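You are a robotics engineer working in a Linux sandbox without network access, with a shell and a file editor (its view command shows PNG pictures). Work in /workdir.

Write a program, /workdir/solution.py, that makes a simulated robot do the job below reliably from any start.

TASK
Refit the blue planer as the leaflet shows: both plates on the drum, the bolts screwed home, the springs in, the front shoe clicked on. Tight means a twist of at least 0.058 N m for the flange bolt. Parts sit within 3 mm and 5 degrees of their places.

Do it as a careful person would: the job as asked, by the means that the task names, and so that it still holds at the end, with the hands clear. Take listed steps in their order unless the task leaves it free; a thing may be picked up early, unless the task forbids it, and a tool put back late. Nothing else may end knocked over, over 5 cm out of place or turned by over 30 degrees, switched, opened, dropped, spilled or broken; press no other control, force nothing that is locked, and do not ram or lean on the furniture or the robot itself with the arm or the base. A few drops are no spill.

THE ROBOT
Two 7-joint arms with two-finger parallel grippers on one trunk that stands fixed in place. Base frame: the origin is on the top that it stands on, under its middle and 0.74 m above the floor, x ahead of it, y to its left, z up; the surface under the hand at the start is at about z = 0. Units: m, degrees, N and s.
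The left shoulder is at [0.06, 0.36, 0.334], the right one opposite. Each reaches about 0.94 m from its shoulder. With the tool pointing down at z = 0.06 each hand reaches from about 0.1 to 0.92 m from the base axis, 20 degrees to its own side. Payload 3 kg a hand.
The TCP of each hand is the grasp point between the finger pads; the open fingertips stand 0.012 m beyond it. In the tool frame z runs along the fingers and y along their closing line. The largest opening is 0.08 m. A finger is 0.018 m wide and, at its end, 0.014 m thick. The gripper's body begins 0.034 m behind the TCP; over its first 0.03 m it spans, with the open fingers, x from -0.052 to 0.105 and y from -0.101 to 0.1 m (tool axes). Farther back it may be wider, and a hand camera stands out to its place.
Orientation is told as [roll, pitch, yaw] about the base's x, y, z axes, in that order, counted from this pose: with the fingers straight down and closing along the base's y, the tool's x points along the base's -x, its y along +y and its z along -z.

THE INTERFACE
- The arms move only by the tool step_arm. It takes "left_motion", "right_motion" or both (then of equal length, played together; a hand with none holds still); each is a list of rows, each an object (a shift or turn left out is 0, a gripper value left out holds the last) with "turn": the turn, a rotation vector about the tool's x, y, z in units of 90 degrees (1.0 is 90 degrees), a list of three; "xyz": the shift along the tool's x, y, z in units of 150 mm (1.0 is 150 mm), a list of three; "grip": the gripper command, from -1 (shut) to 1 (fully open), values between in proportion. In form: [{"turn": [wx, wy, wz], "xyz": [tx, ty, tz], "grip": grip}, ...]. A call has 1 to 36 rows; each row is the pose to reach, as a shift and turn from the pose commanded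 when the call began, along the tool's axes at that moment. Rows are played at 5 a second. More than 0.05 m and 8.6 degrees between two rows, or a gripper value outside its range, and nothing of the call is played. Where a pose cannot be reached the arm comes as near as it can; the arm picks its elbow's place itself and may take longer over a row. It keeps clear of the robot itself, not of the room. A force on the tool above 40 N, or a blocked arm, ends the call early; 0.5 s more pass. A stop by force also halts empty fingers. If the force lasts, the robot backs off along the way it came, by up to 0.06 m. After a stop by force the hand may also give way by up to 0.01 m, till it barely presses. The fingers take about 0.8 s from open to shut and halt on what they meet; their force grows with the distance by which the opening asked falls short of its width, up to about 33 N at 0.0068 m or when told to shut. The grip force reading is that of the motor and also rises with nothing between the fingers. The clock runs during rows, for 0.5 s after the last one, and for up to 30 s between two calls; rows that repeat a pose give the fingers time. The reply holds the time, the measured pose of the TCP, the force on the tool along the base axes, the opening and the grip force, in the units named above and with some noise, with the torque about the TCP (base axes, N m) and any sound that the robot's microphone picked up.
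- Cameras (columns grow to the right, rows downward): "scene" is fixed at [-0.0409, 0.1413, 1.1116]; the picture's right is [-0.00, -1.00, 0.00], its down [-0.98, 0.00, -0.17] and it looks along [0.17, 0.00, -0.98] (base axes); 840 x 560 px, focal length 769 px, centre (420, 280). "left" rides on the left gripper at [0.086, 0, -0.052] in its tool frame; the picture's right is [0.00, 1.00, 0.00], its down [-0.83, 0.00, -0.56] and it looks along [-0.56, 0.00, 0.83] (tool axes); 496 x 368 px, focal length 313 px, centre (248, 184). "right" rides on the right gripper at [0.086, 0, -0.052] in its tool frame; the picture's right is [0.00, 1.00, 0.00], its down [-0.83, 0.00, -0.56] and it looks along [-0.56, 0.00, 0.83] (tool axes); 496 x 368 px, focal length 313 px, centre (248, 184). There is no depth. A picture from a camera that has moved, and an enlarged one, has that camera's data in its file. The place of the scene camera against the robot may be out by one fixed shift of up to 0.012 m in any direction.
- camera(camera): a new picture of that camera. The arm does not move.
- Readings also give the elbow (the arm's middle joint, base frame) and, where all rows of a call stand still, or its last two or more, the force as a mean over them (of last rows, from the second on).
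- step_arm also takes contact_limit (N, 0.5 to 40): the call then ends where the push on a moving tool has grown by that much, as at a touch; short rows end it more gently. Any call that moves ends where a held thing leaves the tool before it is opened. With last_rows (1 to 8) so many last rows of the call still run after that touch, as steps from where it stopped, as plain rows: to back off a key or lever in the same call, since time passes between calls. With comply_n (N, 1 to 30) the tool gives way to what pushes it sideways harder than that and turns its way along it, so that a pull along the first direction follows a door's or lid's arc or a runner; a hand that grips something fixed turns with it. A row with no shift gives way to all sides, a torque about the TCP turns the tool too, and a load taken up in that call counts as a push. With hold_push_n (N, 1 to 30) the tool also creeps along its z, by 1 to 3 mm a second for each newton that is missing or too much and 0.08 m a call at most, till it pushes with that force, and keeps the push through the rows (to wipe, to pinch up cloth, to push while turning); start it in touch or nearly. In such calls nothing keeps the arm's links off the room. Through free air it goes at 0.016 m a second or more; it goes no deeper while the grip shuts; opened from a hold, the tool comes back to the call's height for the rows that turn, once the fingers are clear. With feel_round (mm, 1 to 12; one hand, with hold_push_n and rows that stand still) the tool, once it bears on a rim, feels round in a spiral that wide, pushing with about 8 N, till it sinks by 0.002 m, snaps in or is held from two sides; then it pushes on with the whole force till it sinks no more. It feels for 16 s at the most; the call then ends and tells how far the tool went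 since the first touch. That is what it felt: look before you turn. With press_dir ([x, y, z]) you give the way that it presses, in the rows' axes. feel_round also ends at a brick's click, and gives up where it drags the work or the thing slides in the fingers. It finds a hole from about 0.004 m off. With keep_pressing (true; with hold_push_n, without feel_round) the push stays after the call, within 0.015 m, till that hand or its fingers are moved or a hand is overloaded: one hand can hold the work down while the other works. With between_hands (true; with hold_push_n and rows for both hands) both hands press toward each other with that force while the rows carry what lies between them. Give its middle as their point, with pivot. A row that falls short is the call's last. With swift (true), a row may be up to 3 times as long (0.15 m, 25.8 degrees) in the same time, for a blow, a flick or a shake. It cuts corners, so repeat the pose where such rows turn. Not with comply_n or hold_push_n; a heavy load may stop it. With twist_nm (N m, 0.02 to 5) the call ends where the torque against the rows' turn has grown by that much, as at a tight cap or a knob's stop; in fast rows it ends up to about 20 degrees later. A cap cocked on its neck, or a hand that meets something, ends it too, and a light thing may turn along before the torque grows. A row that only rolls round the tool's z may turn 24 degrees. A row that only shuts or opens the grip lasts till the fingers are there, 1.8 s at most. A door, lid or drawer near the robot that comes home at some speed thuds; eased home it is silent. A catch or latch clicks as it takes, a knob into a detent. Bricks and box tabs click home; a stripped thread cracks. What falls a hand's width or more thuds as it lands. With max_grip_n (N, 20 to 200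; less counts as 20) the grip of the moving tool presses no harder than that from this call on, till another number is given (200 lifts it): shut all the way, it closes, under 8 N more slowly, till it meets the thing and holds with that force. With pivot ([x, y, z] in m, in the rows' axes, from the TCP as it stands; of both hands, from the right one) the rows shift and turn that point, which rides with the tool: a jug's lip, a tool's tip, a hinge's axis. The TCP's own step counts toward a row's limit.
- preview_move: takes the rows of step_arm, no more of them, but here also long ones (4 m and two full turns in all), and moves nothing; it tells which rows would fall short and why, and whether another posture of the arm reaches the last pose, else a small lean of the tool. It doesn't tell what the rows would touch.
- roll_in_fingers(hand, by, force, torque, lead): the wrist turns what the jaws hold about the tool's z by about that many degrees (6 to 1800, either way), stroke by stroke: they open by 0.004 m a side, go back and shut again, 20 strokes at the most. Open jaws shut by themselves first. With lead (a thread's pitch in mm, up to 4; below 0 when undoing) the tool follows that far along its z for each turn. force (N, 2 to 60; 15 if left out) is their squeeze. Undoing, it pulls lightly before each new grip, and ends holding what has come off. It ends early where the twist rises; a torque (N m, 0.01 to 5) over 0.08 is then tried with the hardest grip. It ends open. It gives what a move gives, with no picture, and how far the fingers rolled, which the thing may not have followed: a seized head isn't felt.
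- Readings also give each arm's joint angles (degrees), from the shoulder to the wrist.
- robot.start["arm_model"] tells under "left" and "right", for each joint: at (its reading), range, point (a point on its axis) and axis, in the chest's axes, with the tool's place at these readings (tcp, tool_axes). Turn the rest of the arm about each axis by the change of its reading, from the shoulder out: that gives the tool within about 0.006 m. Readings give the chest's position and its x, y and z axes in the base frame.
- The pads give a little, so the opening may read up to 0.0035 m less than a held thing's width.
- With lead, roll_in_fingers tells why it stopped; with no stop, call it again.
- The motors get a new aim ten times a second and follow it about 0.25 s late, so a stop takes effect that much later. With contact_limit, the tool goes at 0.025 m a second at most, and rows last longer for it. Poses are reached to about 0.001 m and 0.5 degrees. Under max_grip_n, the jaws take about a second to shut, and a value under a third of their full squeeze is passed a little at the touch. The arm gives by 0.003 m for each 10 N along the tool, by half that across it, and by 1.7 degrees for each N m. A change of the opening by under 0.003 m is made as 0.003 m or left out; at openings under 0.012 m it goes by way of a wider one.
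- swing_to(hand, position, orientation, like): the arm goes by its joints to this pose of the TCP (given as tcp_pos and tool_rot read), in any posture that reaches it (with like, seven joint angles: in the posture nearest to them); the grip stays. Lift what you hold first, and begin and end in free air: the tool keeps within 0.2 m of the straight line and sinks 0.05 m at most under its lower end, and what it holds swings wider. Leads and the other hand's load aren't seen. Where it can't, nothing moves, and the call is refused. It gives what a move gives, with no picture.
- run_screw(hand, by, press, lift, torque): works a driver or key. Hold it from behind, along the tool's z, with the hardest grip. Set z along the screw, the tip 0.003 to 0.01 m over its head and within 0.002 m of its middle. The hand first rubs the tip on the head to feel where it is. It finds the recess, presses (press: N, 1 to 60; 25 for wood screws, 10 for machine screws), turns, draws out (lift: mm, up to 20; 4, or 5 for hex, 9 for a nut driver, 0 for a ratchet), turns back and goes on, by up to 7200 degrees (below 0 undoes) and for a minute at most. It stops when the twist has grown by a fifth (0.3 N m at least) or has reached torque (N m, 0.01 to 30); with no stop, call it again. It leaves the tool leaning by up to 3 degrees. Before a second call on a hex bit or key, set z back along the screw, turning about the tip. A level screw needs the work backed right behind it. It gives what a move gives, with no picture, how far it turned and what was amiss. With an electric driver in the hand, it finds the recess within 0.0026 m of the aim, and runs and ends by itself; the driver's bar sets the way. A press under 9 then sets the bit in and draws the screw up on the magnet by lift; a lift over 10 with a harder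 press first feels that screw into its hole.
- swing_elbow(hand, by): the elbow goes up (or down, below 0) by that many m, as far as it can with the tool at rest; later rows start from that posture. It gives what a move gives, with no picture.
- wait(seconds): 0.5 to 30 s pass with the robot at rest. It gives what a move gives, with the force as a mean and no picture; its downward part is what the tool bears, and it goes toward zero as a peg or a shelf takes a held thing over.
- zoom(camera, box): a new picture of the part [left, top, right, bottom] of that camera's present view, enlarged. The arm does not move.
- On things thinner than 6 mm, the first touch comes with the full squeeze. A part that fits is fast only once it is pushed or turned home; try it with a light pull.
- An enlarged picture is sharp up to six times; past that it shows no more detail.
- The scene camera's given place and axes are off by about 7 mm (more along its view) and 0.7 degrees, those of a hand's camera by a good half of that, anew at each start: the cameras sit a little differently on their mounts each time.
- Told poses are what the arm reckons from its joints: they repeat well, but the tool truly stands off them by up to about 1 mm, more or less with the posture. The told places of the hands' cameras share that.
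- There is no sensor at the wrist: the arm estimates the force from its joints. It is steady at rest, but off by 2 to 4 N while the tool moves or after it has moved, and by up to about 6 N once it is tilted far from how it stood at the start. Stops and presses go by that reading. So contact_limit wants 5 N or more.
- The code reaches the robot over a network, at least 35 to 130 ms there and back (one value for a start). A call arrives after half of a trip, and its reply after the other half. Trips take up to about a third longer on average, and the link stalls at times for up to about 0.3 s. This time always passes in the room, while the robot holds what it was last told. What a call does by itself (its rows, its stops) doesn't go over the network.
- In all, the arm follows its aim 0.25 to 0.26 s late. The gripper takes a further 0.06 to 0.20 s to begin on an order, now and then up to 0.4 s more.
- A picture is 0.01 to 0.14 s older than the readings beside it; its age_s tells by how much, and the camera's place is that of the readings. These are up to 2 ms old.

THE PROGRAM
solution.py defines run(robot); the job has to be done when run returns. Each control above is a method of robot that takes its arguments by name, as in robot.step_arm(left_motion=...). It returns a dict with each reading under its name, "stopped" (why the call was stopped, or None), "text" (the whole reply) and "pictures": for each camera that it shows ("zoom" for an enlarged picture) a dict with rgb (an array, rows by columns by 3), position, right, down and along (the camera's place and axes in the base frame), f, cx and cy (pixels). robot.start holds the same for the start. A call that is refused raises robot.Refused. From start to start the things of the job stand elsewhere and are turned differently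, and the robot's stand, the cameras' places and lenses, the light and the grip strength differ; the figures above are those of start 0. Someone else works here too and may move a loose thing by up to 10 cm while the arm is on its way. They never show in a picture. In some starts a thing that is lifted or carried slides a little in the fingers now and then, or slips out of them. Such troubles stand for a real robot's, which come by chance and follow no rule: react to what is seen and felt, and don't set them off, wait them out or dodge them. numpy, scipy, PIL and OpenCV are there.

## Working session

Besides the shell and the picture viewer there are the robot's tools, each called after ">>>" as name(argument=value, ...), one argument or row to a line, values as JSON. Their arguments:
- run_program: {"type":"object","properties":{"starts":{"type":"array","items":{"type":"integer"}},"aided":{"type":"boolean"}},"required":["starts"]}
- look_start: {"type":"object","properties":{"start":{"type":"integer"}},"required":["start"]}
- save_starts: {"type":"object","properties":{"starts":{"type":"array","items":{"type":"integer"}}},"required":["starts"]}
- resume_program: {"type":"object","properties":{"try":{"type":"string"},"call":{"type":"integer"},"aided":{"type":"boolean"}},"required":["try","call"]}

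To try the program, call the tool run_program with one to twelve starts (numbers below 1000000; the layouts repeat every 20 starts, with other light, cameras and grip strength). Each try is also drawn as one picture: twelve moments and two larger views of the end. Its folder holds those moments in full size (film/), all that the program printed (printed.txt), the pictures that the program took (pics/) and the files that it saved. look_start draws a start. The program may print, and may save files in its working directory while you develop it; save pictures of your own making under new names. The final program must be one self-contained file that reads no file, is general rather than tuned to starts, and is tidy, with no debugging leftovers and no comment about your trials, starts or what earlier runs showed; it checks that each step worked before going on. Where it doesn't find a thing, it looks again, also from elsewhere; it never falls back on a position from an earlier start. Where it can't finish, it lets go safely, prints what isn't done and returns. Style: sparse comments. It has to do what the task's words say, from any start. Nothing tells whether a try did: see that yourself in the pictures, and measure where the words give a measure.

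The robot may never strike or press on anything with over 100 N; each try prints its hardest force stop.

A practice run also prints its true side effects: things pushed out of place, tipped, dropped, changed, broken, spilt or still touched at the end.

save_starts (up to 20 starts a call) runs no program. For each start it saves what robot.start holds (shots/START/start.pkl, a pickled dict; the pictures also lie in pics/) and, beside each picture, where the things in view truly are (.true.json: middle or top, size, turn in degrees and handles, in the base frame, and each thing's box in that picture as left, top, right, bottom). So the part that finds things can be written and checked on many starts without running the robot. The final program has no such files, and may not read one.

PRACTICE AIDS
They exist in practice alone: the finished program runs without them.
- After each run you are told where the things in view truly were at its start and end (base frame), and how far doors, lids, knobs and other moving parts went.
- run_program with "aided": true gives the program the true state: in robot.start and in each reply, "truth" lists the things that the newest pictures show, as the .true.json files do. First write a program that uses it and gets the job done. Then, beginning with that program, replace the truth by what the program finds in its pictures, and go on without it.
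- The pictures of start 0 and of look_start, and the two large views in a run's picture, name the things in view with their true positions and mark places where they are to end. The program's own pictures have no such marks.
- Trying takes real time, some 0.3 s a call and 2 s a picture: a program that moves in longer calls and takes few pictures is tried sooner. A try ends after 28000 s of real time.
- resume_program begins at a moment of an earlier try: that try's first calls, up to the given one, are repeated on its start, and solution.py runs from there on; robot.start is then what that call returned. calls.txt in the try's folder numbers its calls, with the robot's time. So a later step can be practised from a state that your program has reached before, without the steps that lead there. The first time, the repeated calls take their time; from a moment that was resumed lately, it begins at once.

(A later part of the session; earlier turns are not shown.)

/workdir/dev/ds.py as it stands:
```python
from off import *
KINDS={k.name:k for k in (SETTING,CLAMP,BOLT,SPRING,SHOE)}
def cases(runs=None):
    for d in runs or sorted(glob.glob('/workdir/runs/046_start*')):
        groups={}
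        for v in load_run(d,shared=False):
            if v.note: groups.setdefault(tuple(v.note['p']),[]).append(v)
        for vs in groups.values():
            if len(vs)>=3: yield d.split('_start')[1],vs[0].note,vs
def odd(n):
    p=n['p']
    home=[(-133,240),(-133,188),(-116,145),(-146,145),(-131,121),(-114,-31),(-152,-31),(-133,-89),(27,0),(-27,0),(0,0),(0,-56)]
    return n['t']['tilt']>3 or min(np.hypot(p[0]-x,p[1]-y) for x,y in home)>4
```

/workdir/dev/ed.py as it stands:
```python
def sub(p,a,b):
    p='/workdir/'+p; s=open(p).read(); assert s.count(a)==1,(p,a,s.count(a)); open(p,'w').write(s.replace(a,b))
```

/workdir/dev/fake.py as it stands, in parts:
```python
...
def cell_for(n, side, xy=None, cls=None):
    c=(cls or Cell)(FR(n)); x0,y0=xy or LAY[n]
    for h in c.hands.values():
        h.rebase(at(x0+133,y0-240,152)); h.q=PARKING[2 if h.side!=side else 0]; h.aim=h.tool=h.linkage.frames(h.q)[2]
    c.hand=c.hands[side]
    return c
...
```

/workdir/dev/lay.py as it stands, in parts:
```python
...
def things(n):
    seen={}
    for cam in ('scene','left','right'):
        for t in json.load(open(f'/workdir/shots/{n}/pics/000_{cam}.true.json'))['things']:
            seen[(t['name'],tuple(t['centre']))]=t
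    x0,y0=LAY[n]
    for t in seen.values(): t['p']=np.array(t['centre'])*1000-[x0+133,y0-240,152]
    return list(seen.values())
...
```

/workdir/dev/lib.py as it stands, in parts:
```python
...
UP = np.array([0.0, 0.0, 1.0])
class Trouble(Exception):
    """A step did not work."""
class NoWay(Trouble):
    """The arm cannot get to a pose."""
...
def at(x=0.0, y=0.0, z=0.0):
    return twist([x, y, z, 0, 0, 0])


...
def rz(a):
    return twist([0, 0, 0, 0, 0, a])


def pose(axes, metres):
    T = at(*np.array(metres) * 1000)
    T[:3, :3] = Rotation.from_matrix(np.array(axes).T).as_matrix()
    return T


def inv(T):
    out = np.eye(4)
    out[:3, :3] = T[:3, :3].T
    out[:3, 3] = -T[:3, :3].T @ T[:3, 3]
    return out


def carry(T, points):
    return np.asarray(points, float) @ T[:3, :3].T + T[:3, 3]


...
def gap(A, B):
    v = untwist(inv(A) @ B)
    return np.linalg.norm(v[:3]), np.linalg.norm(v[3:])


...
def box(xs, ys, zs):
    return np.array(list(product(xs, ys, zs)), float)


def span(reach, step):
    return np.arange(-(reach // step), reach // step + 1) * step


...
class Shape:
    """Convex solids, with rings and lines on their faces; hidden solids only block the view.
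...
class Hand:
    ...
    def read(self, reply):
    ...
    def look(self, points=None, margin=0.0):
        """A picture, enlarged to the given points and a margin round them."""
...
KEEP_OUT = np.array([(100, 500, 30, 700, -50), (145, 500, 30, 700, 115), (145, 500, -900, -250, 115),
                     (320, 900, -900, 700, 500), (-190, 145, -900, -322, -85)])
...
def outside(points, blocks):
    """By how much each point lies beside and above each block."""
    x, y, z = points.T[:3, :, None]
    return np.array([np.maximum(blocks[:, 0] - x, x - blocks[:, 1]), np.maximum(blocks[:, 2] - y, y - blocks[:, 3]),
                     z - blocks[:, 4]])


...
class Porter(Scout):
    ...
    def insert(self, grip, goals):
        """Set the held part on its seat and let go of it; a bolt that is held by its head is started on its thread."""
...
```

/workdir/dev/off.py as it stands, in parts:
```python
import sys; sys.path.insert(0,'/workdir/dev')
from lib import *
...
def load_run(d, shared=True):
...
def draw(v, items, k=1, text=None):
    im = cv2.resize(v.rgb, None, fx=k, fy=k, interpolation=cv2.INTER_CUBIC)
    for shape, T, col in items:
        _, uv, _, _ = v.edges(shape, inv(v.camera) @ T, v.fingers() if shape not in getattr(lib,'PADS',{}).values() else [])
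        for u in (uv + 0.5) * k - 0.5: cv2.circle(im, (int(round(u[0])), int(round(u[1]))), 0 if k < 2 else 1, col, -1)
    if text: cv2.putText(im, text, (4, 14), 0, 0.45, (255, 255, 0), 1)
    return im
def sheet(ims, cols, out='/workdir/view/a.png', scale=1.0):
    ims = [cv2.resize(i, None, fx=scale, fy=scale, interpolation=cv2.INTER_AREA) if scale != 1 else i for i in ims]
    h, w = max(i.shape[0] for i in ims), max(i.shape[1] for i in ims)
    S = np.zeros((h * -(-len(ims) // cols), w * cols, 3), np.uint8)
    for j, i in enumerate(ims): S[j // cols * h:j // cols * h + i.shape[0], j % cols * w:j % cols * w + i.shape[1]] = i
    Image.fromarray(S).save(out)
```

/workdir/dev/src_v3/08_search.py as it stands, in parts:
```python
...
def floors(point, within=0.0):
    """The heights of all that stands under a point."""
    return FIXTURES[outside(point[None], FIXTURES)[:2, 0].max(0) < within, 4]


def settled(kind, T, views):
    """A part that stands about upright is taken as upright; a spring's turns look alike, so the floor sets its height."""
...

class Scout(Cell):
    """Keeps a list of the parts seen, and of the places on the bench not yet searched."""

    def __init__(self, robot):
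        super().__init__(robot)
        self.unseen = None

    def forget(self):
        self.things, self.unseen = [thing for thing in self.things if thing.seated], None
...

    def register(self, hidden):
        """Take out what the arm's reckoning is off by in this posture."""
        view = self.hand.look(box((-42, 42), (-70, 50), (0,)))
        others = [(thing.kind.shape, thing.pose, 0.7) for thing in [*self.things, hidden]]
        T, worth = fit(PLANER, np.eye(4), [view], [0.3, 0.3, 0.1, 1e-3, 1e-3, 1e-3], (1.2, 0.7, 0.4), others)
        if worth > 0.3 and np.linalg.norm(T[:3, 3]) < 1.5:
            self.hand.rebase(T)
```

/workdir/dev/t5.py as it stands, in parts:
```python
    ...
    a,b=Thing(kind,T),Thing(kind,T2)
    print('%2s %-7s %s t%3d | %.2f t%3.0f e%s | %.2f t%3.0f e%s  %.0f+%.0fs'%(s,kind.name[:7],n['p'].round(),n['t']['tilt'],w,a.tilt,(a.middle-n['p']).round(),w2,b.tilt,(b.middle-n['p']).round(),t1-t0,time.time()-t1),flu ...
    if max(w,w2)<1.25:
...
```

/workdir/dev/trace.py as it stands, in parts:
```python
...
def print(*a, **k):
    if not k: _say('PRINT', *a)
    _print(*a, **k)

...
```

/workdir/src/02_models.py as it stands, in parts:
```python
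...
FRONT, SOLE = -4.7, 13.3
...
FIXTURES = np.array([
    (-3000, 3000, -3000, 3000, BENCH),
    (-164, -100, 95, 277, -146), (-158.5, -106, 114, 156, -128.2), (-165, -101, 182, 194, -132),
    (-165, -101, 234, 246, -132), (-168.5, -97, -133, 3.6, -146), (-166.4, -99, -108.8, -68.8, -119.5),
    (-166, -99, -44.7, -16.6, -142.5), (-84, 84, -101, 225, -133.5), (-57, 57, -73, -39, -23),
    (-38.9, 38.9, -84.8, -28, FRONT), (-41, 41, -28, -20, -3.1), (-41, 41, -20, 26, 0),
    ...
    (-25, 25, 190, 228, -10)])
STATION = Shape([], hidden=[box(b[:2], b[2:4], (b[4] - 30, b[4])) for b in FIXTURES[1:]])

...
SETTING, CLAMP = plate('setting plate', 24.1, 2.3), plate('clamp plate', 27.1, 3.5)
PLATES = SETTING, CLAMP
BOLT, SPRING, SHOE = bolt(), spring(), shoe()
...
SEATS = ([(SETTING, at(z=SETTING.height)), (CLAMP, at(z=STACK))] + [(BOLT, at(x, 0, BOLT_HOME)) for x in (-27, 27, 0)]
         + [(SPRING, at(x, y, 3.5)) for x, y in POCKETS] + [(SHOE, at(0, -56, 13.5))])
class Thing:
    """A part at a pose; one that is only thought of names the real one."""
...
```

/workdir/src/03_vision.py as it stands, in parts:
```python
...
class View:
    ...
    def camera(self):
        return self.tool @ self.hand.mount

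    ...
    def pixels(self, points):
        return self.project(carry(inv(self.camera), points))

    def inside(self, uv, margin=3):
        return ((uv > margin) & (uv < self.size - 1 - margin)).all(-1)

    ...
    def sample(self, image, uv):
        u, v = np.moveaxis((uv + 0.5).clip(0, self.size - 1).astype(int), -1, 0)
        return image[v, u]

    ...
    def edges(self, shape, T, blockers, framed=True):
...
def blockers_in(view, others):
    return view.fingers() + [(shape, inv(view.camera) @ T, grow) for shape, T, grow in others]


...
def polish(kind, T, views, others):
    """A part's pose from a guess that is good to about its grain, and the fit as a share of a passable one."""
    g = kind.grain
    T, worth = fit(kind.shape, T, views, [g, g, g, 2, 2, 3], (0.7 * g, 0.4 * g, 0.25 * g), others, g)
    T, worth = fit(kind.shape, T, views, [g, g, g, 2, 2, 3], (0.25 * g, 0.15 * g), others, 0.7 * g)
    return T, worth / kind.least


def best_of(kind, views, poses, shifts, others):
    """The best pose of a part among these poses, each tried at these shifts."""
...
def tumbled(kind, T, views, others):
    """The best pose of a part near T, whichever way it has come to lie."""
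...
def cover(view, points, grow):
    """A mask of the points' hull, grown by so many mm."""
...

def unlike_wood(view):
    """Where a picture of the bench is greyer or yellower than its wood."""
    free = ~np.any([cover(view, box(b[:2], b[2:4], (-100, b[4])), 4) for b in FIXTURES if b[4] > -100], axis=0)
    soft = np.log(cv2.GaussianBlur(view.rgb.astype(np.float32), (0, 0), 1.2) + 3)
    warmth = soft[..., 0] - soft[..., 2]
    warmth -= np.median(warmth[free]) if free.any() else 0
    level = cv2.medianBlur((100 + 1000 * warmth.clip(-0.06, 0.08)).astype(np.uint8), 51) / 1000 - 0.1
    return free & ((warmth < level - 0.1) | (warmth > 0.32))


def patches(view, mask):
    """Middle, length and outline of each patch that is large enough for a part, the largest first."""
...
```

```bash
cd /workdir && cp -r src dev/src_v4 && cat > /tmp/e1.py <<'EOF'
import sys; sys.path.insert(0,'/workdir/dev')
from ed import sub
p='/workdir/src/03_vision.py'
sub(p,'''def unlike_wood(view):
    """Where a picture of the bench is greyer or yellower than its wood."""
    free = ~np.any([cover(view, box(b[:2], b[2:4], (-100, b[4])), 4) for b in FIXTURES if b[4] > -100], axis=0)
    soft''','''def beside_planer(view, margin):
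    return ~np.any([cover(view, box(b[:2], b[2:4], (-100, b[4])), margin) for b in FIXTURES if b[4] > -100], axis=0)


def unlike_wood(view):
    """Where a picture of the bench is greyer or yellower than its wood."""
    free = beside_planer(view, 4)
    soft''')
s=open('/workdir/src/08_search.py').read()
a=s.index('class Scout'); 
s=s[:a]+'''def identify(kinds, views, spot, guess, others):
    """The part that the views show best, if any. A first guess that leaves doubt is tried in all turns."""
    def best():
        return max(found, key=lambda f: f[2])

    def doubt(kind, T, worth):
        return worth < 1.95 if kind is SPRING else worth < 1.25 or Thing(kind, T).tilt > 3

    found = []
    for kind in kinds:
        found.append((kind, *best_of(kind, views, *guess(kind), others)))
        if kind is SPRING and not doubt(*found[-1]):
            break
    doubtful = sorted(found, key=lambda f: -f[2])[:2] if doubt(*best()) else []
    for centred, (kind, T, _) in product((0, 1), doubtful):
        found.append((kind, *tumbled(kind, at(*centred * (spot - carry(T, kind.middle))) @ T, views, others)))
        if best()[2] > 1.3:
            break
    kind, T, worth = best()
    return settled(kind, T, views) if worth > 1 else None


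class Scout(Cell):
    """Keeps a list of the parts seen, and of the places not yet searched."""

    def __init__(self, robot):
        super().__init__(robot)
        self.unseen, self.lost_at, self.searches = None, None, 0

    def forget(self):
        self.things, self.unseen = [thing for thing in self.things if thing.seated], None

    def note(self, thing):
        if thing and all(np.linalg.norm(thing.middle - t.middle) > 8 for t in self.things):
            self.things.append(thing)
            return True
        return False

    def besides(self, thing):
        return [other for other in self.things if other is not thing.real]

    def others(self, but=None):
        return [(STATION, np.eye(4), -1)] + [(t.kind.shape, t.pose, 0) for t in self.things if t is not but]

    def on_bench(self, points):
        blocks = np.vstack([FIXTURES[FIXTURES[:, 4] > -100], KEEP_OUT])
        feet = [(*hand.linkage.points[1, :2], 135) for hand in self.hands.values()] + [(15, 0, 60)]
        local = carry(inv(self.hand.linkage.base), points)
        return ((outside(points, blocks)[:2].max(0).min(1) > 0)
                & np.all([np.hypot(local[:, 0] - x, local[:, 1] - y) > r for x, y, r in feet], axis=0))

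    def pair(self, spot, margin):
        """Two views from well apart; other ones after a search that came to nothing."""
        views = [self.view(spot, margin)]
        views.append(self.view(spot, margin, unlike=views))
        with suppress(NoWay):
            for _ in range(self.searches % 3):
                views.append(self.view(spot, margin, unlike=views))
        return views[-2:]

    def examine(self, eye, spot, length):
        """The part that a patch of this length, seen from the eye, turns out to be."""
        def guess(kind):
            steps = span(max(4 + 2 * kind.grain, length / 2 - kind.radius / 2 - 20 * (length > 40)), kind.grain)
            shifts = box(steps, steps, span(14, kind.grain))
            return [at(*spot) @ R for R in kind.rests], shifts + shifts[:, 2:] * (ray - UP)

        ray, low = (spot - eye) / (spot - eye)[2], floors(spot, 6)
        spot = spot + ray * (max(low[low < -115].max() + 2, -138) - spot[2])
        kinds = (SPRING, BOLT) if length < 40 else (SETTING, CLAMP, SHOE)
        return identify(kinds, self.pair(spot, min(length, 100) / 2 + 11), spot, guess, self.others())

    def scan(self, spot, follow=True):
        """Look at the bench round a spot and examine every patch that no known part explains."""
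        view = self.view(spot, 90, 320)
        uv = view.pixels(self.unseen)
        self.unseen = self.unseen[~(view.inside(uv, 30) & view.sample(beside_planer(view, 8), uv))]
        mask = unlike_wood(view)
        for _ in range(10):
            for thing in self.things:
                mask &= ~cover(view, thing.corners, 3)
            found = [f for f in patches(view, mask) if f[1] < 150 and self.on_bench(f[0][None])[0]]
            if not found:
                return
            middle, length, outline = found[0]
            known = len(self.things)
            with suppress(NoWay):
                if view.inside(outline, 1).all():
                    self.note(self.examine(view.camera[:3, 3], middle, length))
                elif follow:
                    self.scan(middle, False)
            if len(self.things) == known:
                mask &= cv2.fillConvexPoly(np.ones(mask.shape, np.uint8), outline, 0) > 0

    def scan_planer(self, kind, spot):
        """Look for a part that has fallen on the planer round a spot."""
        def guess(_):
            shifts = box(span(40, kind.grain), span(30, kind.grain), (0, 3, 6) if spot[2] < SOLE else (0,))
            return [at(*spot - UP * carry(R, kind.shape.corners)[:, 2].min()) @ R for R in kind.rests], shifts

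        self.note(identify([kind], self.pair(spot, 25 + kind.radius), spot, guess, self.others()))

    def seek(self, kind):
        """The loose parts of a kind, searched for outward from their tray or from where one was lost."""
        if self.unseen is None:
            spots = box(range(-313, 300, 30), range(-325, 500, 30), (-140,))
            self.unseen = np.vstack([spots[self.on_bench(spots)], PLANER_SPOTS])
        start, self.lost_at = kind.tray if self.lost_at is None else self.lost_at, None
        while True:
            loose = [thing for thing in self.things if thing.kind is kind and not thing.seated]
            if loose:
                return loose
            if not len(self.unseen):
                self.searches += 1
                raise NoWay(f'no {kind.name} was found')
            nearest = np.linalg.norm(self.unseen - start, axis=1).argmin()
            spot, self.unseen = self.unseen[nearest], np.delete(self.unseen, nearest, 0)
            with suppress(NoWay):
                self.scan(spot) if spot[2] < -100 else self.scan_planer(kind, spot)

    def look_again(self, thing):
        """Make sure from where the hand is that the part has not moved, and sharpen its pose."""
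        kind = thing.kind
        view = self.hand.look(thing.corners, 6)
        T, worth = polish(kind, thing.pose, [view], self.others(thing))
        if worth < 0.75 or gap(T, thing.pose)[0] > 2.5 + kind.grain:
            raise Trouble(f'the {kind.name} is no longer where it was')
        T, _ = polish(kind, thing.pose, [view, *thing.views], self.others(thing))
        thing.pose = settled(kind, T, ()).pose

    def inspect(self, kind, seat):
        """The part that lies on or near this seat, if there is one."""
        def guess(_):
            steps = span(3 * kind.grain, kind.grain)
            turns = {BOLT: range(0, 60, 10), SPRING: range(0, 360, 60)}.get(kind, (0, 4, -4))
            return [seat @ rz(a) for a in turns], box(steps, steps, span(5, kind.grain) + 3)

        views = self.pair(carry(seat, kind.middle / 2), min(kind.radius, 40) + 6)
        return identify([kind], views, seat[:3, 3], guess, self.others())

''' + s[s.index('    def register'):]
open('/workdir/src/08_search.py','w').write(s)
sub('/workdir/src/02_models.py',"STATION = Shape(","PLANER_SPOTS = np.array([(0, -56, FRONT), (0, 0, 0), (0, 55, SOLE), (0, 110, SOLE), (0, 165, SOLE)])\nSTATION = Shape(")
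EOF
python3 /tmp/e1.py; dev/build.sh; ls runs | tail -50 | tr '\n' ' '; cat dev/t8.py | head -30
```

```text
030_start9 031_start14 032_start14 033_start14 034_start1 034_start10 034_start11 034_start13 034_start15 034_start19 034_start2 034_start4 035_start14 035_start9 036_start0 036_start12 036_start16 036_start18 036_start5 036_start6 036_start7 036_start8 037_start7 038_start18 039_start7 040_start5 041_start5 042_start7 043_start12 044_start12 045_start0 045_start1 045_start10 045_start11 045_start13 045_start2 045_start3 045_start4 045_start5 045_start6 045_start7 045_start8 046_start1 046_start10 046_start14 046_start15 046_start19 046_start22 046_start24 046_start9 # in-hand fits on recorded runs
from ds import *
import re
ims=[]
for d in sorted(sum((glob.glob('runs/%s_start*'%a) for a in sys.argv[1:]),[])):
    if not os.path.exists(d+'/trace.txt') or not os.path.exists(d+'/views.pkl'): continue
    vs=[v for v in load_run(d,shared=False) if v.tag.split('<')[1:2]==['in_hand'] or v.tag.startswith('in_hand')]; k=0
    for l in open(d+'/trace.txt'):
        m=re.search(r'pick \(grip (.*?)@',l)
        if m: kind=KINDS[m[1]]
        m=re.search(r'in_hand  -> \[(.*?)\]',l)
        if m and k<len(vs):
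            held=twist(np.array(m[1].split(),float))@inv(DOWN); v=vs[k]; k+=1; t0=time.time()
            T,(a,x)=between_fingers(kind,v,held)
            flag=abs(x[0])>0.5 or abs(x[2])>1 or x[4]>3
            if flag or a<0.6*kind.least/0.7: print(d[5:],kind.name[:6],'%.2f'%a,x[[0,2,4]],'*'*int(flag),'%.1fs'%(time.time()-t0))
            if flag: ims.append(draw(v,[(kind.shape,v.tool@held,(0,255,0)),(kind.shape,v.tool@T,(255,0,0))],2,kind.name))
sheet(ims,4,scale=0.38)Traceback (most recent call last):
  File "/tmp/e1.py", line 4, in <module>
    sub(p,'''def unlike_wood(view):
    ~~~^^^^^^^^^^^^^^^^^^^^^^^^^^^^
        """Where a picture of the bench is greyer or yellower than its wood."""
        ^^^^^^^^^^^^^^^^^^^^^^^^^^^^^^^^^^^^^^^^^^^^^^^^^^^^^^^^^^^^^^^^^^^^^^^
    ...<7 lines>...
        free = beside_planer(view, 4)
        ^^^^^^^^^^^^^^^^^^^^^^^^^^^^^
        soft''')
        ^^^^^^^^
  File "/workdir/dev/ed.py", line 2, in sub
    p='/workdir/'+p; s=open(p).read(); assert s.count(a)==1,(p,a,s.count(a)); open(p,'w').write(s.replace(a,b))
                       ~~~~^^^
FileNotFoundError: [Errno 2] No such file or directory: '/workdir//workdir/src/03_vision.py'
```

```bash
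cd /workdir && sed -i "s#p='/workdir/src/03_vision.py'#p='src/03_vision.py'#; s#sub('/workdir/src/02_models.py'#sub('src/02_models.py'#" /tmp/e1.py && python3 /tmp/e1.py; dev/build.sh
cat > dev/t9.py <<'EOF'
# examine on the drop dataset
from ds import *
from fake import *
LOG=[]
_b,_t=lib.best_of,lib.tumbled
def b(kind,*a):
    r=_b(kind,*a); LOG.append('%s%s%.2f'%(kind.name[:2],'~' if sys._getframe(1).f_code.co_name=='tumbled' else ' ',r[1])); return r
lib.best_of=b
part=int(sys.argv[1])
for i,(s,n,vs) in enumerate(cases()):
    if i%2!=part: continue
    c=cell_for(int(s)%20,'right',cls=Fitter); c.pair=lambda *a: vs[1:3]
    mask=unlike_wood(vs[0])
    known=[Thing(KINDS[k],T) for k,T in n['known']]
    for t in known: mask&=~cover(vs[0],t.corners,3)
    c.things=known
    ps=patches(vs[0],mask); uv=vs[0].pixels(n['p'])
    ps=[p for p in ps if cv2.pointPolygonTest(p[2].astype(np.float32),tuple(map(float,uv)),True)>-8]
    head='%2s %-7s %s t%3d'%(s,n['kind'][:7],n['p'].round(),n['t']['tilt'])
    if not ps: print(head,'NO PATCH',flush=True); continue
    LOG.clear(); t0=time.time()
    t=c.examine(vs[0].camera[:3,3],*ps[0][:2])
    print(head,'L%3.0f'%ps[0][1],'->','%s t%3.0f e%s'%(t.kind.name[:7],t.tilt,(t.middle-n['p']).round()) if t else 'NONE','|',*LOG,'%.0fs'%(time.time()-t0),flush=True)
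EOF
export OMP_NUM_THREADS=1; (python3 dev/t9.py 0 > /tmp/o0 2>&1 & python3 dev/t9.py 1 > /tmp/o1 2>&1; wait); cat /tmp/o0 /tmp/o1
```

```text
 1 setting [-18.  34.  14.] t  0 NO PATCH
 1 bolt    [-117.  144. -130.] t  0 L 14 -> bolt t  0 e[-0.  1.  1.] | sp 0.46 bo 1.58 9s
 1 spring  [ -70.  -47. -128.] t 90 L 17 -> spring t 92 e[ 1. -1. -2.] | sp 1.78 bo 1.24 sp~1.83 14s
 1 front s [-119. -182. -135.] t180 L 81 -> front s t180 e[-2. -0. -0.] | se 0.29 cl 0.29 fr 1.51 fr~1.51 8s
10 bolt    [-117.  147. -130.] t  0 L 13 -> bolt t  0 e[ 1. -1.  0.] | sp 0.74 bo 1.73 9s
10 bolt    [-132.  123. -130.] t  0 L 13 -> bolt t  0 e[ 1. -1.  0.] | sp 0.63 bo 1.63 8s
10 spring  [-115.  -31. -138.] t  0 L 14 -> spring t  0 e[ 0. -1.  1.] | sp 2.14 3s
14 setting [-29.  53.  14.] t  0 NO PATCH
14 bolt    [-145.  145. -130.] t  0 L 13 -> bolt t  0 e[-0.  1. -0.] | sp 0.43 bo 1.65 9s
14 bolt    [ -96.   92. -143.] t  0 L 15 -> bolt t  0 e[-0.  1.  0.] | sp 0.75 bo 1.51 9s
14 spring  [ 148.  -60. -146.] t 90 L 16 -> spring t 90 e[-1. -1.  1.] | sp 1.75 bo 1.08 sp~1.70 13s
15 setting [ -73.  121. -119.] t134 L 46 -> setting t 46 e[0. 1. 0.] | se 0.65 cl 0.33 fr 0.67 fr~0.63 se~1.38 10s
15 bolt    [-27.  -0.   8.] t  0 NO PATCH
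15 bolt    [-184.   80. -143.] t180 L 13 -> bolt t180 e[-0.  0.  0.] | sp 0.20 bo 1.52 bo~1.52 13s
15 front s [-136. -179. -135.] t  0 L 86 -> front s t  0 e[ 0.  1. -1.] | se 0.35 cl 0.38 fr 1.46 6s
19 bolt    [-26.   0.   8.] t  0 NO PATCH
19 bolt    [-130.  121. -130.] t  0 L 13 -> bolt t  0 e[-2. -0.  1.] | sp 0.86 bo 1.67 10s
19 spring  [-112.   56. -146.] t 90 L 16 -> spring t 91 e[1. 1. 1.] | sp 1.67 bo 0.95 sp~1.80 14s
22 setting [-134.  241. -132.] t  0 L 80 -> setting t  0 e[-0.  1.  1.] | se 1.39 cl 1.08 fr 0.61 6s
22 bolt    [-146.  145. -131.] t  0 L 14 -> bolt t  0 e[0. 0. 1.] | sp 0.76 bo 1.66 9s
22 bolt    [-0. -1.  8.] t  0 NO PATCH
22 spring  [-142.  -10. -137.] t105 L 24 -> spring t 91 e[ 2.  0. -0.] | sp 1.44 bo 0.93 sp~1.45 14s
24 setting [-134.  240. -132.] t  0 L 80 -> setting t  0 e[0. 1. 1.] | se 1.40 cl 1.07 fr 0.69 6s
24 bolt    [-117.  144. -131.] t  0 L 14 -> bolt t  0 e[-0.  1.  1.] | sp 0.56 bo 1.58 8s
24 bolt    [-119.   64. -144.] t180 L 13 -> bolt t179 e[ 0.  1. -0.] | sp 0.20 bo 1.30 bo~1.29 sp~0.33 bo~1.30 sp~0.33 27s
24 spring  [ -66.  -41. -126.] t  0 L 15 -> spring t  0 e[ 0. -1.  1.] | sp 2.14 3s
 9 setting [ 2. -2.  6.] t166 NO PATCH
 9 bolt    [-107.    7. -144.] t109 L 18 -> bolt t110 e[ 0.  0. -0.] | sp 0.35 bo 1.06 bo~1.46 13s
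 9 spring  [-23. -55.  -3.] t 47 NO PATCH
 9 front s [-133.  -88. -127.] t  0 L 89 -> front s t  0 e[ 1. -0. -1.] | se 0.42 cl 0.34 fr 1.42 5s
 1 clamp p [-133.  190. -130.] t  0 L 82 -> clamp p t  0 e[-0.  0. -0.] | se 0.98 cl 1.35 fr 0.61 6s
 1 bolt    [-146.  145. -130.] t  0 L 14 -> bolt t  0 e[-1.  0.  1.] | sp 0.51 bo 1.61 10s
 1 spring  [ -90.  -38. -142.] t 90 L 18 -> spring t 90 e[-2.  1.  1.] | sp 1.76 bo 0.90 sp~1.76 14s
10 setting [-100.  183. -127.] t  0 NO PATCH
10 bolt    [  56. -169. -146.] t 67 L 15 -> bolt t 68 e[ 0. -1. -0.] | sp 0.46 bo 1.47 bo~1.21 14s
10 spring  [-195.  -17. -146.] t 90 L 15 -> spring t 90 e[ 0. -1.  1.] | sp 1.79 bo 0.86 sp~1.96 12s
10 front s [  0. -55.  -2.] t  0 NO PATCH
14 clamp p [-117.  175. -131.] t  4 L 82 -> clamp p t  4 e[ 1. -0.  0.] | se 0.96 cl 1.36 fr 0.74 cl~1.36 9s
14 bolt    [27. -0.  8.] t  0 NO PATCH
14 spring  [ -18. -297. -146.] t 90 L 16 -> spring t 90 e[ 1. -1.  1.] | sp 1.50 bo 0.78 sp~1.52 14s
14 front s [ -1. -55.  -2.] t  0 NO PATCH
15 clamp p [-132.  190. -130.] t  0 L 81 -> clamp p t  0 e[ 0. -0.  0.] | se 0.99 cl 1.38 fr 0.77 6s
15 bolt    [-145.  146. -130.] t  0 L 13 -> bolt t  0 e[ 0. -0.  0.] | sp 0.60 bo 1.69 9s
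15 spring  [-128.  -41. -134.] t  0 L 16 -> spring t  0 e[ 1.  1. -0.] | sp 2.01 3s
19 setting [-120.  218. -134.] t  9 L 79 -> setting t  6 e[-1. -0.  0.] | se 1.39 cl 1.19 fr 0.71 se~1.39 9s
19 bolt    [-145.  145. -130.] t  0 L 13 -> bolt t  0 e[-1. -0.  0.] | sp 0.68 bo 1.76 9s
19 spring  [ 221. -214. -146.] t 90 L 15 -> spring t 90 e[-0.  1.  0.] | sp 1.60 bo 1.00 sp~1.59 14s
19 front s [  0. -57.  -2.] t  0 NO PATCH
22 clamp p [-134.  190. -131.] t  0 L 82 -> clamp p t  0 e[1. 1. 1.] | se 0.97 cl 1.39 fr 0.68 6s
22 bolt    [27. -1.  8.] t  0 NO PATCH
22 spring  [ -80.  -45. -126.] t  0 L 15 -> spring t  0 e[ 0. -1.  1.] | sp 2.18 3s
22 front s [ -1. -56.  -2.] t  0 NO PATCH
24 clamp p [-133.  189. -131.] t  0 L 82 -> clamp p t  0 e[-0.  1.  0.] | se 0.96 cl 1.40 fr 0.72 7s
24 bolt    [-146.  145. -131.] t  0 L 13 -> bolt t  0 e[-0.  1.  1.] | sp 0.55 bo 1.63 9s
24 spring  [-149.   22. -144.] t  0 L 14 -> spring t  0 e[ 1. -1.  1.] | sp 2.04 3s
24 front s [-133.  -89. -127.] t  0 L 89 -> front s t  0 e[ 0. -0. -0.] | se 0.38 cl 0.26 fr 1.46 7s
 9 bolt    [-225.  149. -143.] t180 L 13 -> bolt t180 e[0. 1. 0.] | sp 0.22 bo 1.40 bo~1.38 13s
 9 bolt    [-140.    9. -143.] t179 L 13 -> bolt t178 e[ 0.  0. -0.] | sp 0.46 bo 1.57 bo~1.55 14s
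 9 spring  [ -37. -259. -146.] t 90 L 16 -> spring t 91 e[-0. -1.  1.] | sp 1.30 bo 0.89 sp~1.35 14s
```

```bash
cd /workdir && cat > dev/t10.py <<'EOF'
from ds import *
from fake import *
LOG=[]
_b=lib.best_of
def b(kind,*a):
    r=_b(kind,*a); LOG.append('%s%s%.2f'%(kind.name[:2],'~' if sys._getframe(1).f_code.co_name=='tumbled' else ' ',r[1])); return r
lib.best_of=b
ims=[]
for i,(s,n,vs) in enumerate(cases()):
    head='%2s %-7s %s t%3d'%(s,n['kind'][:7],n['p'].round(),n['t']['tilt']); kind=KINDS[n['kind']]
    if s=='10' and kind is SETTING:
        m=unlike_wood(vs[0]); ims+=[vs[0].rgb,np.dstack([m*255]*3).astype(np.uint8),vs[1].rgb]; print([(p[0],p[1]) for p in patches(vs[0],m)])
    if n['p'][2]<-50: continue
    c=cell_for(int(s)%20,'right',cls=Fitter); c.pair=lambda *a: vs[1:3]
    seat=min((S for k,S in SEATS if k is kind),key=lambda S:np.linalg.norm(S[:2,3]-n['p'][:2]))
    for how in ('inspect','top'):
        LOG.clear(); t0=time.time(); c.things=[]
        if how=='inspect':
            if np.linalg.norm(seat[:2,3]-n['p'][:2])>20: continue
            t=c.inspect(kind,seat)
        else:
            if kind is SHOE and s!='10': continue
            c.scan_planer(kind,PLANER_SPOTS[np.linalg.norm(PLANER_SPOTS-n['p'],axis=1).argmin()]); t=c.things and c.things[0]
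        print(head,how,'->','%s t%3.0f e%s'%(t.kind.name[:7],t.tilt,(t.middle-n['p']).round()) if t else 'NONE','|',*LOG,'%.0fs'%(time.time()-t0),flush=True)
    if not t or kind in PLATES: ims.append(draw(vs[1],[(kind.shape,t.pose,(255,0,0))] if t else []))
sheet(ims,4,scale=0.7)
EOF
python3 dev/t10.py
```

```text
 1 setting [-18.  34.  14.] t  0 top -> setting t  0 e[-0.  0.  1.] | se 1.40 2s
[(array([-132.91,  188.45, -135.  ]), 82.17282104492188), (array([ -99.58,  182.54, -135.  ]), 80.30154418945312), (array([-115.6 ,  144.07, -135.  ]), 14.058692932128906), (array([-146.23,  144.18, -135.  ]), 13.560471534729004), (array([-130.71,  119.39, -135.  ]), 13.559915542602539)]
10 front s [  0. -55.  -2.] t  0 inspect -> front s t  0 e[ 0. -0. -1.] | fr 1.46 0s
10 front s [  0. -55.  -2.] t  0 top -> front s t179 e[ 0. -0. 24.] | fr 1.10 fr~1.10 fr~1.10 7s
14 setting [-29.  53.  14.] t  0 top -> setting t  0 e[0. 0. 0.] | se 1.39 2s
14 bolt    [27. -0.  8.] t  0 inspect -> bolt t  0 e[0. 0. 0.] | bo 1.63 1s
14 bolt    [27. -0.  8.] t  0 top -> bolt t  0 e[0. 0. 0.] | bo 1.63 18s
14 front s [ -1. -55.  -2.] t  0 inspect -> front s t  0 e[ 1. -1. -0.] | fr 1.48 0s
15 bolt    [-27.  -0.   8.] t  0 inspect -> bolt t  0 e[-0.  0.  1.] | bo 1.65 1s
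15 bolt    [-27.  -0.   8.] t  0 top -> bolt t  0 e[-0.  0.  1.] | bo 1.65 21s
19 bolt    [-26.   0.   8.] t  0 inspect -> bolt t  0 e[-1.  0.  1.] | bo 1.61 1s
19 bolt    [-26.   0.   8.] t  0 top -> bolt t  0 e[-1.  0.  1.] | bo 1.61 20s
19 front s [  0. -57.  -2.] t  0 inspect -> front s t  0 e[-0.  1. -1.] | fr 1.41 1s
22 bolt    [27. -1.  8.] t  0 inspect -> bolt t  0 e[0. 1. 1.] | bo 1.64 1s
22 bolt    [27. -1.  8.] t  0 top -> bolt t  0 e[0. 1. 1.] | bo 1.64 18s
22 bolt    [-0. -1.  8.] t  0 inspect -> bolt t  0 e[0. 1. 2.] | bo 1.57 1s
22 bolt    [-0. -1.  8.] t  0 top -> bolt t  0 e[0. 1. 2.] | bo 1.57 22s
22 front s [ -1. -56.  -2.] t  0 inspect -> front s t  0 e[ 1. -0.  0.] | fr 1.48 1s
 9 setting [ 2. -2.  6.] t166 inspect -> setting t 14 e[0. 1. 0.] | se 1.24 se~1.41 4s
 9 setting [ 2. -2.  6.] t166 top -> setting t 13 e[ 0.  1. -0.] | se 1.41 se~1.41 7s
 9 spring  [-23. -55.  -3.] t 47 inspect -> spring t 46 e[ 0. -0.  0.] | sp 1.62 sp~1.98 5s
 9 spring  [-23. -55.  -3.] t 47 top -> spring t 46 e[ 0. -0.  0.] | sp 1.33 sp~1.99 11s
```

View /workdir/view/a.png

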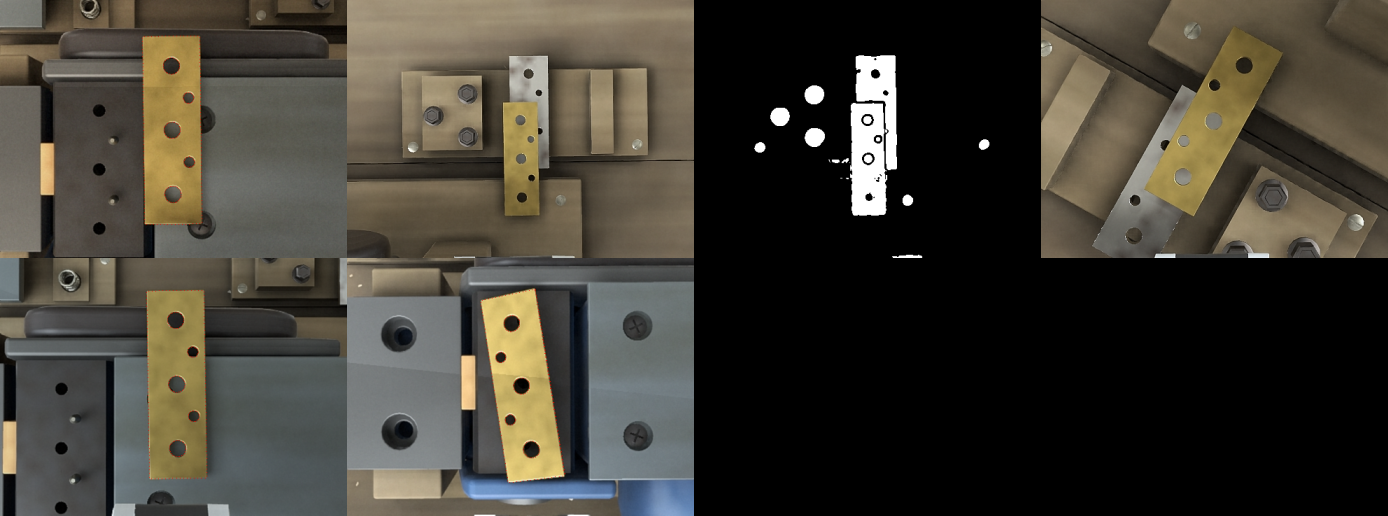

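```bash
cd /workdir && cat > dev/t11.py <<'EOF'
# false finds on empty seats
from ds import *
from fake import *
LOG=[]
_b=lib.best_of
def b(kind,*a):
    r=_b(kind,*a); LOG.append('%s%.2f'%('~' if sys._getframe(1).f_code.co_name=='tumbled' else '',r[1])); return r
lib.best_of=b
for d in sys.argv[1:]:
    vs=[v for v in load_run('runs/'+d,shared=False) if 'inspect' in v.tag]
    c=cell_for(0,'right',cls=Fitter)
    def go(name,views,f,things):
        LOG.clear(); c.pair=lambda *a: views; c.things=list(things); t0=time.time(); t=f()
        t=t or (c.things[len(things):] or [None])[0]
        print(d,name,'->',t and (t.middle.round(),round(t.tilt)),*LOG,'%.0fs'%(time.time()-t0),flush=True)
    S=[Thing(k,s) for k,s in SEATS]
    go('clamp on setting',vs[0:2],lambda:c.inspect(*SEATS[1]),S[:1])
    go('bolt on clamp',vs[2:4],lambda:c.inspect(*SEATS[2]),S[:2])
    go('spring in empty',vs[2:4],lambda:c.inspect(*SEATS[5]),S[:2])
    go('top bolt drum',vs[2:4],lambda:c.scan_planer(BOLT,PLANER_SPOTS[1]),S[:2])
    go('top bolt front',vs[2:4],lambda:c.scan_planer(BOLT,PLANER_SPOTS[0]),S[:2])
    go('top spring front',vs[2:4],lambda:c.scan_planer(SPRING,PLANER_SPOTS[0]),S[:2])
    go('top bolt sole',vs[2:4],lambda:c.scan_planer(BOLT,PLANER_SPOTS[2]),S[:2])
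    go('top spring sole',vs[2:4],lambda:c.scan_planer(SPRING,PLANER_SPOTS[2]),S[:2])
    go('top clamp drum',vs[0:2],lambda:c.scan_planer(CLAMP,PLANER_SPOTS[1]),S[:1])
    go('top shoe front',vs[2:4],lambda:c.scan_planer(SHOE,PLANER_SPOTS[0]),S[:2])
    go('shoe on empty',vs[2:4],lambda:c.inspect(*SEATS[7]),S[:2])
EOF
export OMP_NUM_THREADS=1; (python3 dev/t11.py 045_start1 045_start3 > /tmp/o0 2>&1 & python3 dev/t11.py 045_start2 045_start5 > /tmp/o1 2>&1; wait); cat /tmp/o0 /tmp/o1
```

```text
045_start1 clamp on setting -> (array([-0.,  0., -1.]), 20) 0.78 ~0.90 ~1.09 5s
045_start1 bolt on clamp -> None 0.40 ~0.07 ~0.74 9s
045_start1 spring in empty -> None 0.67 ~0.70 ~0.72 7s
045_start1 top bolt drum -> (array([-27.,  29.,   7.]), 91) 1.36 ~1.44 24s
045_start1 top bolt front -> (array([  1., -30.,   4.]), 100) 1.26 ~1.25 ~0.25 28s
045_start1 top spring front -> None 0.70 ~0.82 ~0.17 14s
045_start1 top bolt sole -> (array([12., 27., 21.]), 96) 1.25 ~1.30 10s
045_start1 top spring sole -> None 0.64 ~0.88 ~0.00 9s
045_start1 top clamp drum -> None 0.81 ~0.86 ~0.78 9s
045_start1 top shoe front -> (array([ -5., -68.,  -0.]), 10) 0.78 ~0.91 ~1.28 9s
045_start1 shoe on empty -> (array([  1., -59., -22.]), 5) 1.01 ~1.20 ~1.03 3s
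045_start3 clamp on setting -> None 0.69 ~0.77 ~0.67 5s
045_start3 bolt on clamp -> None 0.49 ~0.00 ~0.61 9s
045_start3 spring in empty -> None 0.63 ~0.75 ~0.75 7s
045_start3 top bolt drum -> (array([ 17., -29.,   7.]), 97) 1.20 ~1.26 ~0.48 24s
045_start3 top bolt front -> (array([ 17., -29.,   2.]), 98) 1.27 ~1.26 ~0.18 26s
045_start3 top spring front -> None 0.86 ~0.97 ~0.16 14s
045_start3 top bolt sole -> (array([21., 27., 15.]), 94) 1.25 ~1.27 ~0.04 14s
045_start3 top spring sole -> None 0.65 ~0.87 ~0.00 9s
045_start3 top clamp drum -> None 0.70 ~0.53 ~0.71 9s
045_start3 top shoe front -> None 0.90 ~0.85 ~0.73 8s
045_start3 shoe on empty -> (array([ -6., -43.,   5.]), 7) 0.95 ~0.94 ~1.00 3s
045_start2 clamp on setting -> (array([-0., -1., -1.]), 10) 0.76 ~0.99 ~1.09 5s
045_start2 bolt on clamp -> None 0.37 ~0.63 ~0.55 10s
045_start2 spring in empty -> None 0.60 ~0.66 ~0.79 7s
045_start2 top bolt drum -> (array([10., 29.,  6.]), 89) 1.39 ~1.45 22s
045_start2 top bolt front -> (array([ 24., -28.,   7.]), 104) 1.22 ~1.21 ~0.16 28s
045_start2 top spring front -> None 0.81 ~0.90 ~0.19 14s
045_start2 top bolt sole -> (array([17., 28., 19.]), 94) 1.24 ~1.27 ~0.00 14s
045_start2 top spring sole -> None 0.77 ~0.94 ~0.00 9s
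045_start2 top clamp drum -> None 0.57 ~1.25 ~1.08 9s
045_start2 top shoe front -> None 0.73 ~0.79 ~0.75 8s
045_start2 shoe on empty -> (array([ -4., -57., -11.]), 12) 0.94 ~1.00 ~1.08 3s
045_start5 clamp on setting -> None 0.73 ~0.68 ~0.82 5s
045_start5 bolt on clamp -> None 0.44 ~0.83 ~0.76 9s
045_start5 spring in empty -> None 0.72 ~0.87 ~0.85 7s
045_start5 top bolt drum -> (array([ -5., -31.,  -6.]), 104) 1.20 ~1.21 ~0.51 24s
045_start5 top bolt front -> (array([ 17., -29.,   2.]), 100) 1.18 ~1.14 ~0.37 25s
045_start5 top spring front -> (array([ 27., -24.,  -5.]), 89) 0.81 ~1.06 ~0.18 14s
045_start5 top bolt sole -> (array([13., 27., 19.]), 94) 1.20 ~1.26 ~0.01 14s
045_start5 top spring sole -> None 0.61 ~0.87 ~0.00 8s
045_start5 top clamp drum -> None 0.64 ~0.97 ~0.77 8s
045_start5 top shoe front -> (array([ -6., -69.,  -1.]), 10) 0.92 ~1.08 ~1.24 8s
045_start5 shoe on empty -> (array([-10., -49.,  13.]), 6) 1.01 ~0.83 ~0.90 3s
```

```bash
cd /workdir && cat > dev/t12.py <<'EOF'
from ds import *
from fake import *
ims=[]; out=[]
for d,sp in (('045_start1',1),('045_start1',2),('045_start2',0)):
    vs=[v for v in load_run('runs/'+d,shared=False) if 'inspect' in v.tag]
    c=cell_for(0,'right',cls=Fitter); c.pair=lambda *a: vs[2:4]; c.things=[Thing(k,s) for k,s in SEATS[:2]]
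    c.scan_planer(BOLT,PLANER_SPOTS[sp]); t=c.things[-1]; out.append((d,t.pose))
    for v in vs[2:4]:
        im=cv2.resize(v.rgb,None,fx=3,fy=3,interpolation=cv2.INTER_CUBIC)
        _,uv,_,_=v.edges(BOLT.shape,inv(v.camera)@t.pose,blockers_in(v,c.others(t)))
        for u in uv*3+1: cv2.circle(im,tuple(int(x) for x in u),1,(255,0,0),-1)
        u,w=(v.pixels(t.middle)*3).astype(int).clip(170,[1488-170,1104-170]); ims.append(im[w-170:w+170,u-170:u+170])
pickle.dump(out,open('/tmp/fp.pkl','wb'))
sheet(ims,3)
EOF
python3 dev/t12.py
```

```text
(no output)
```

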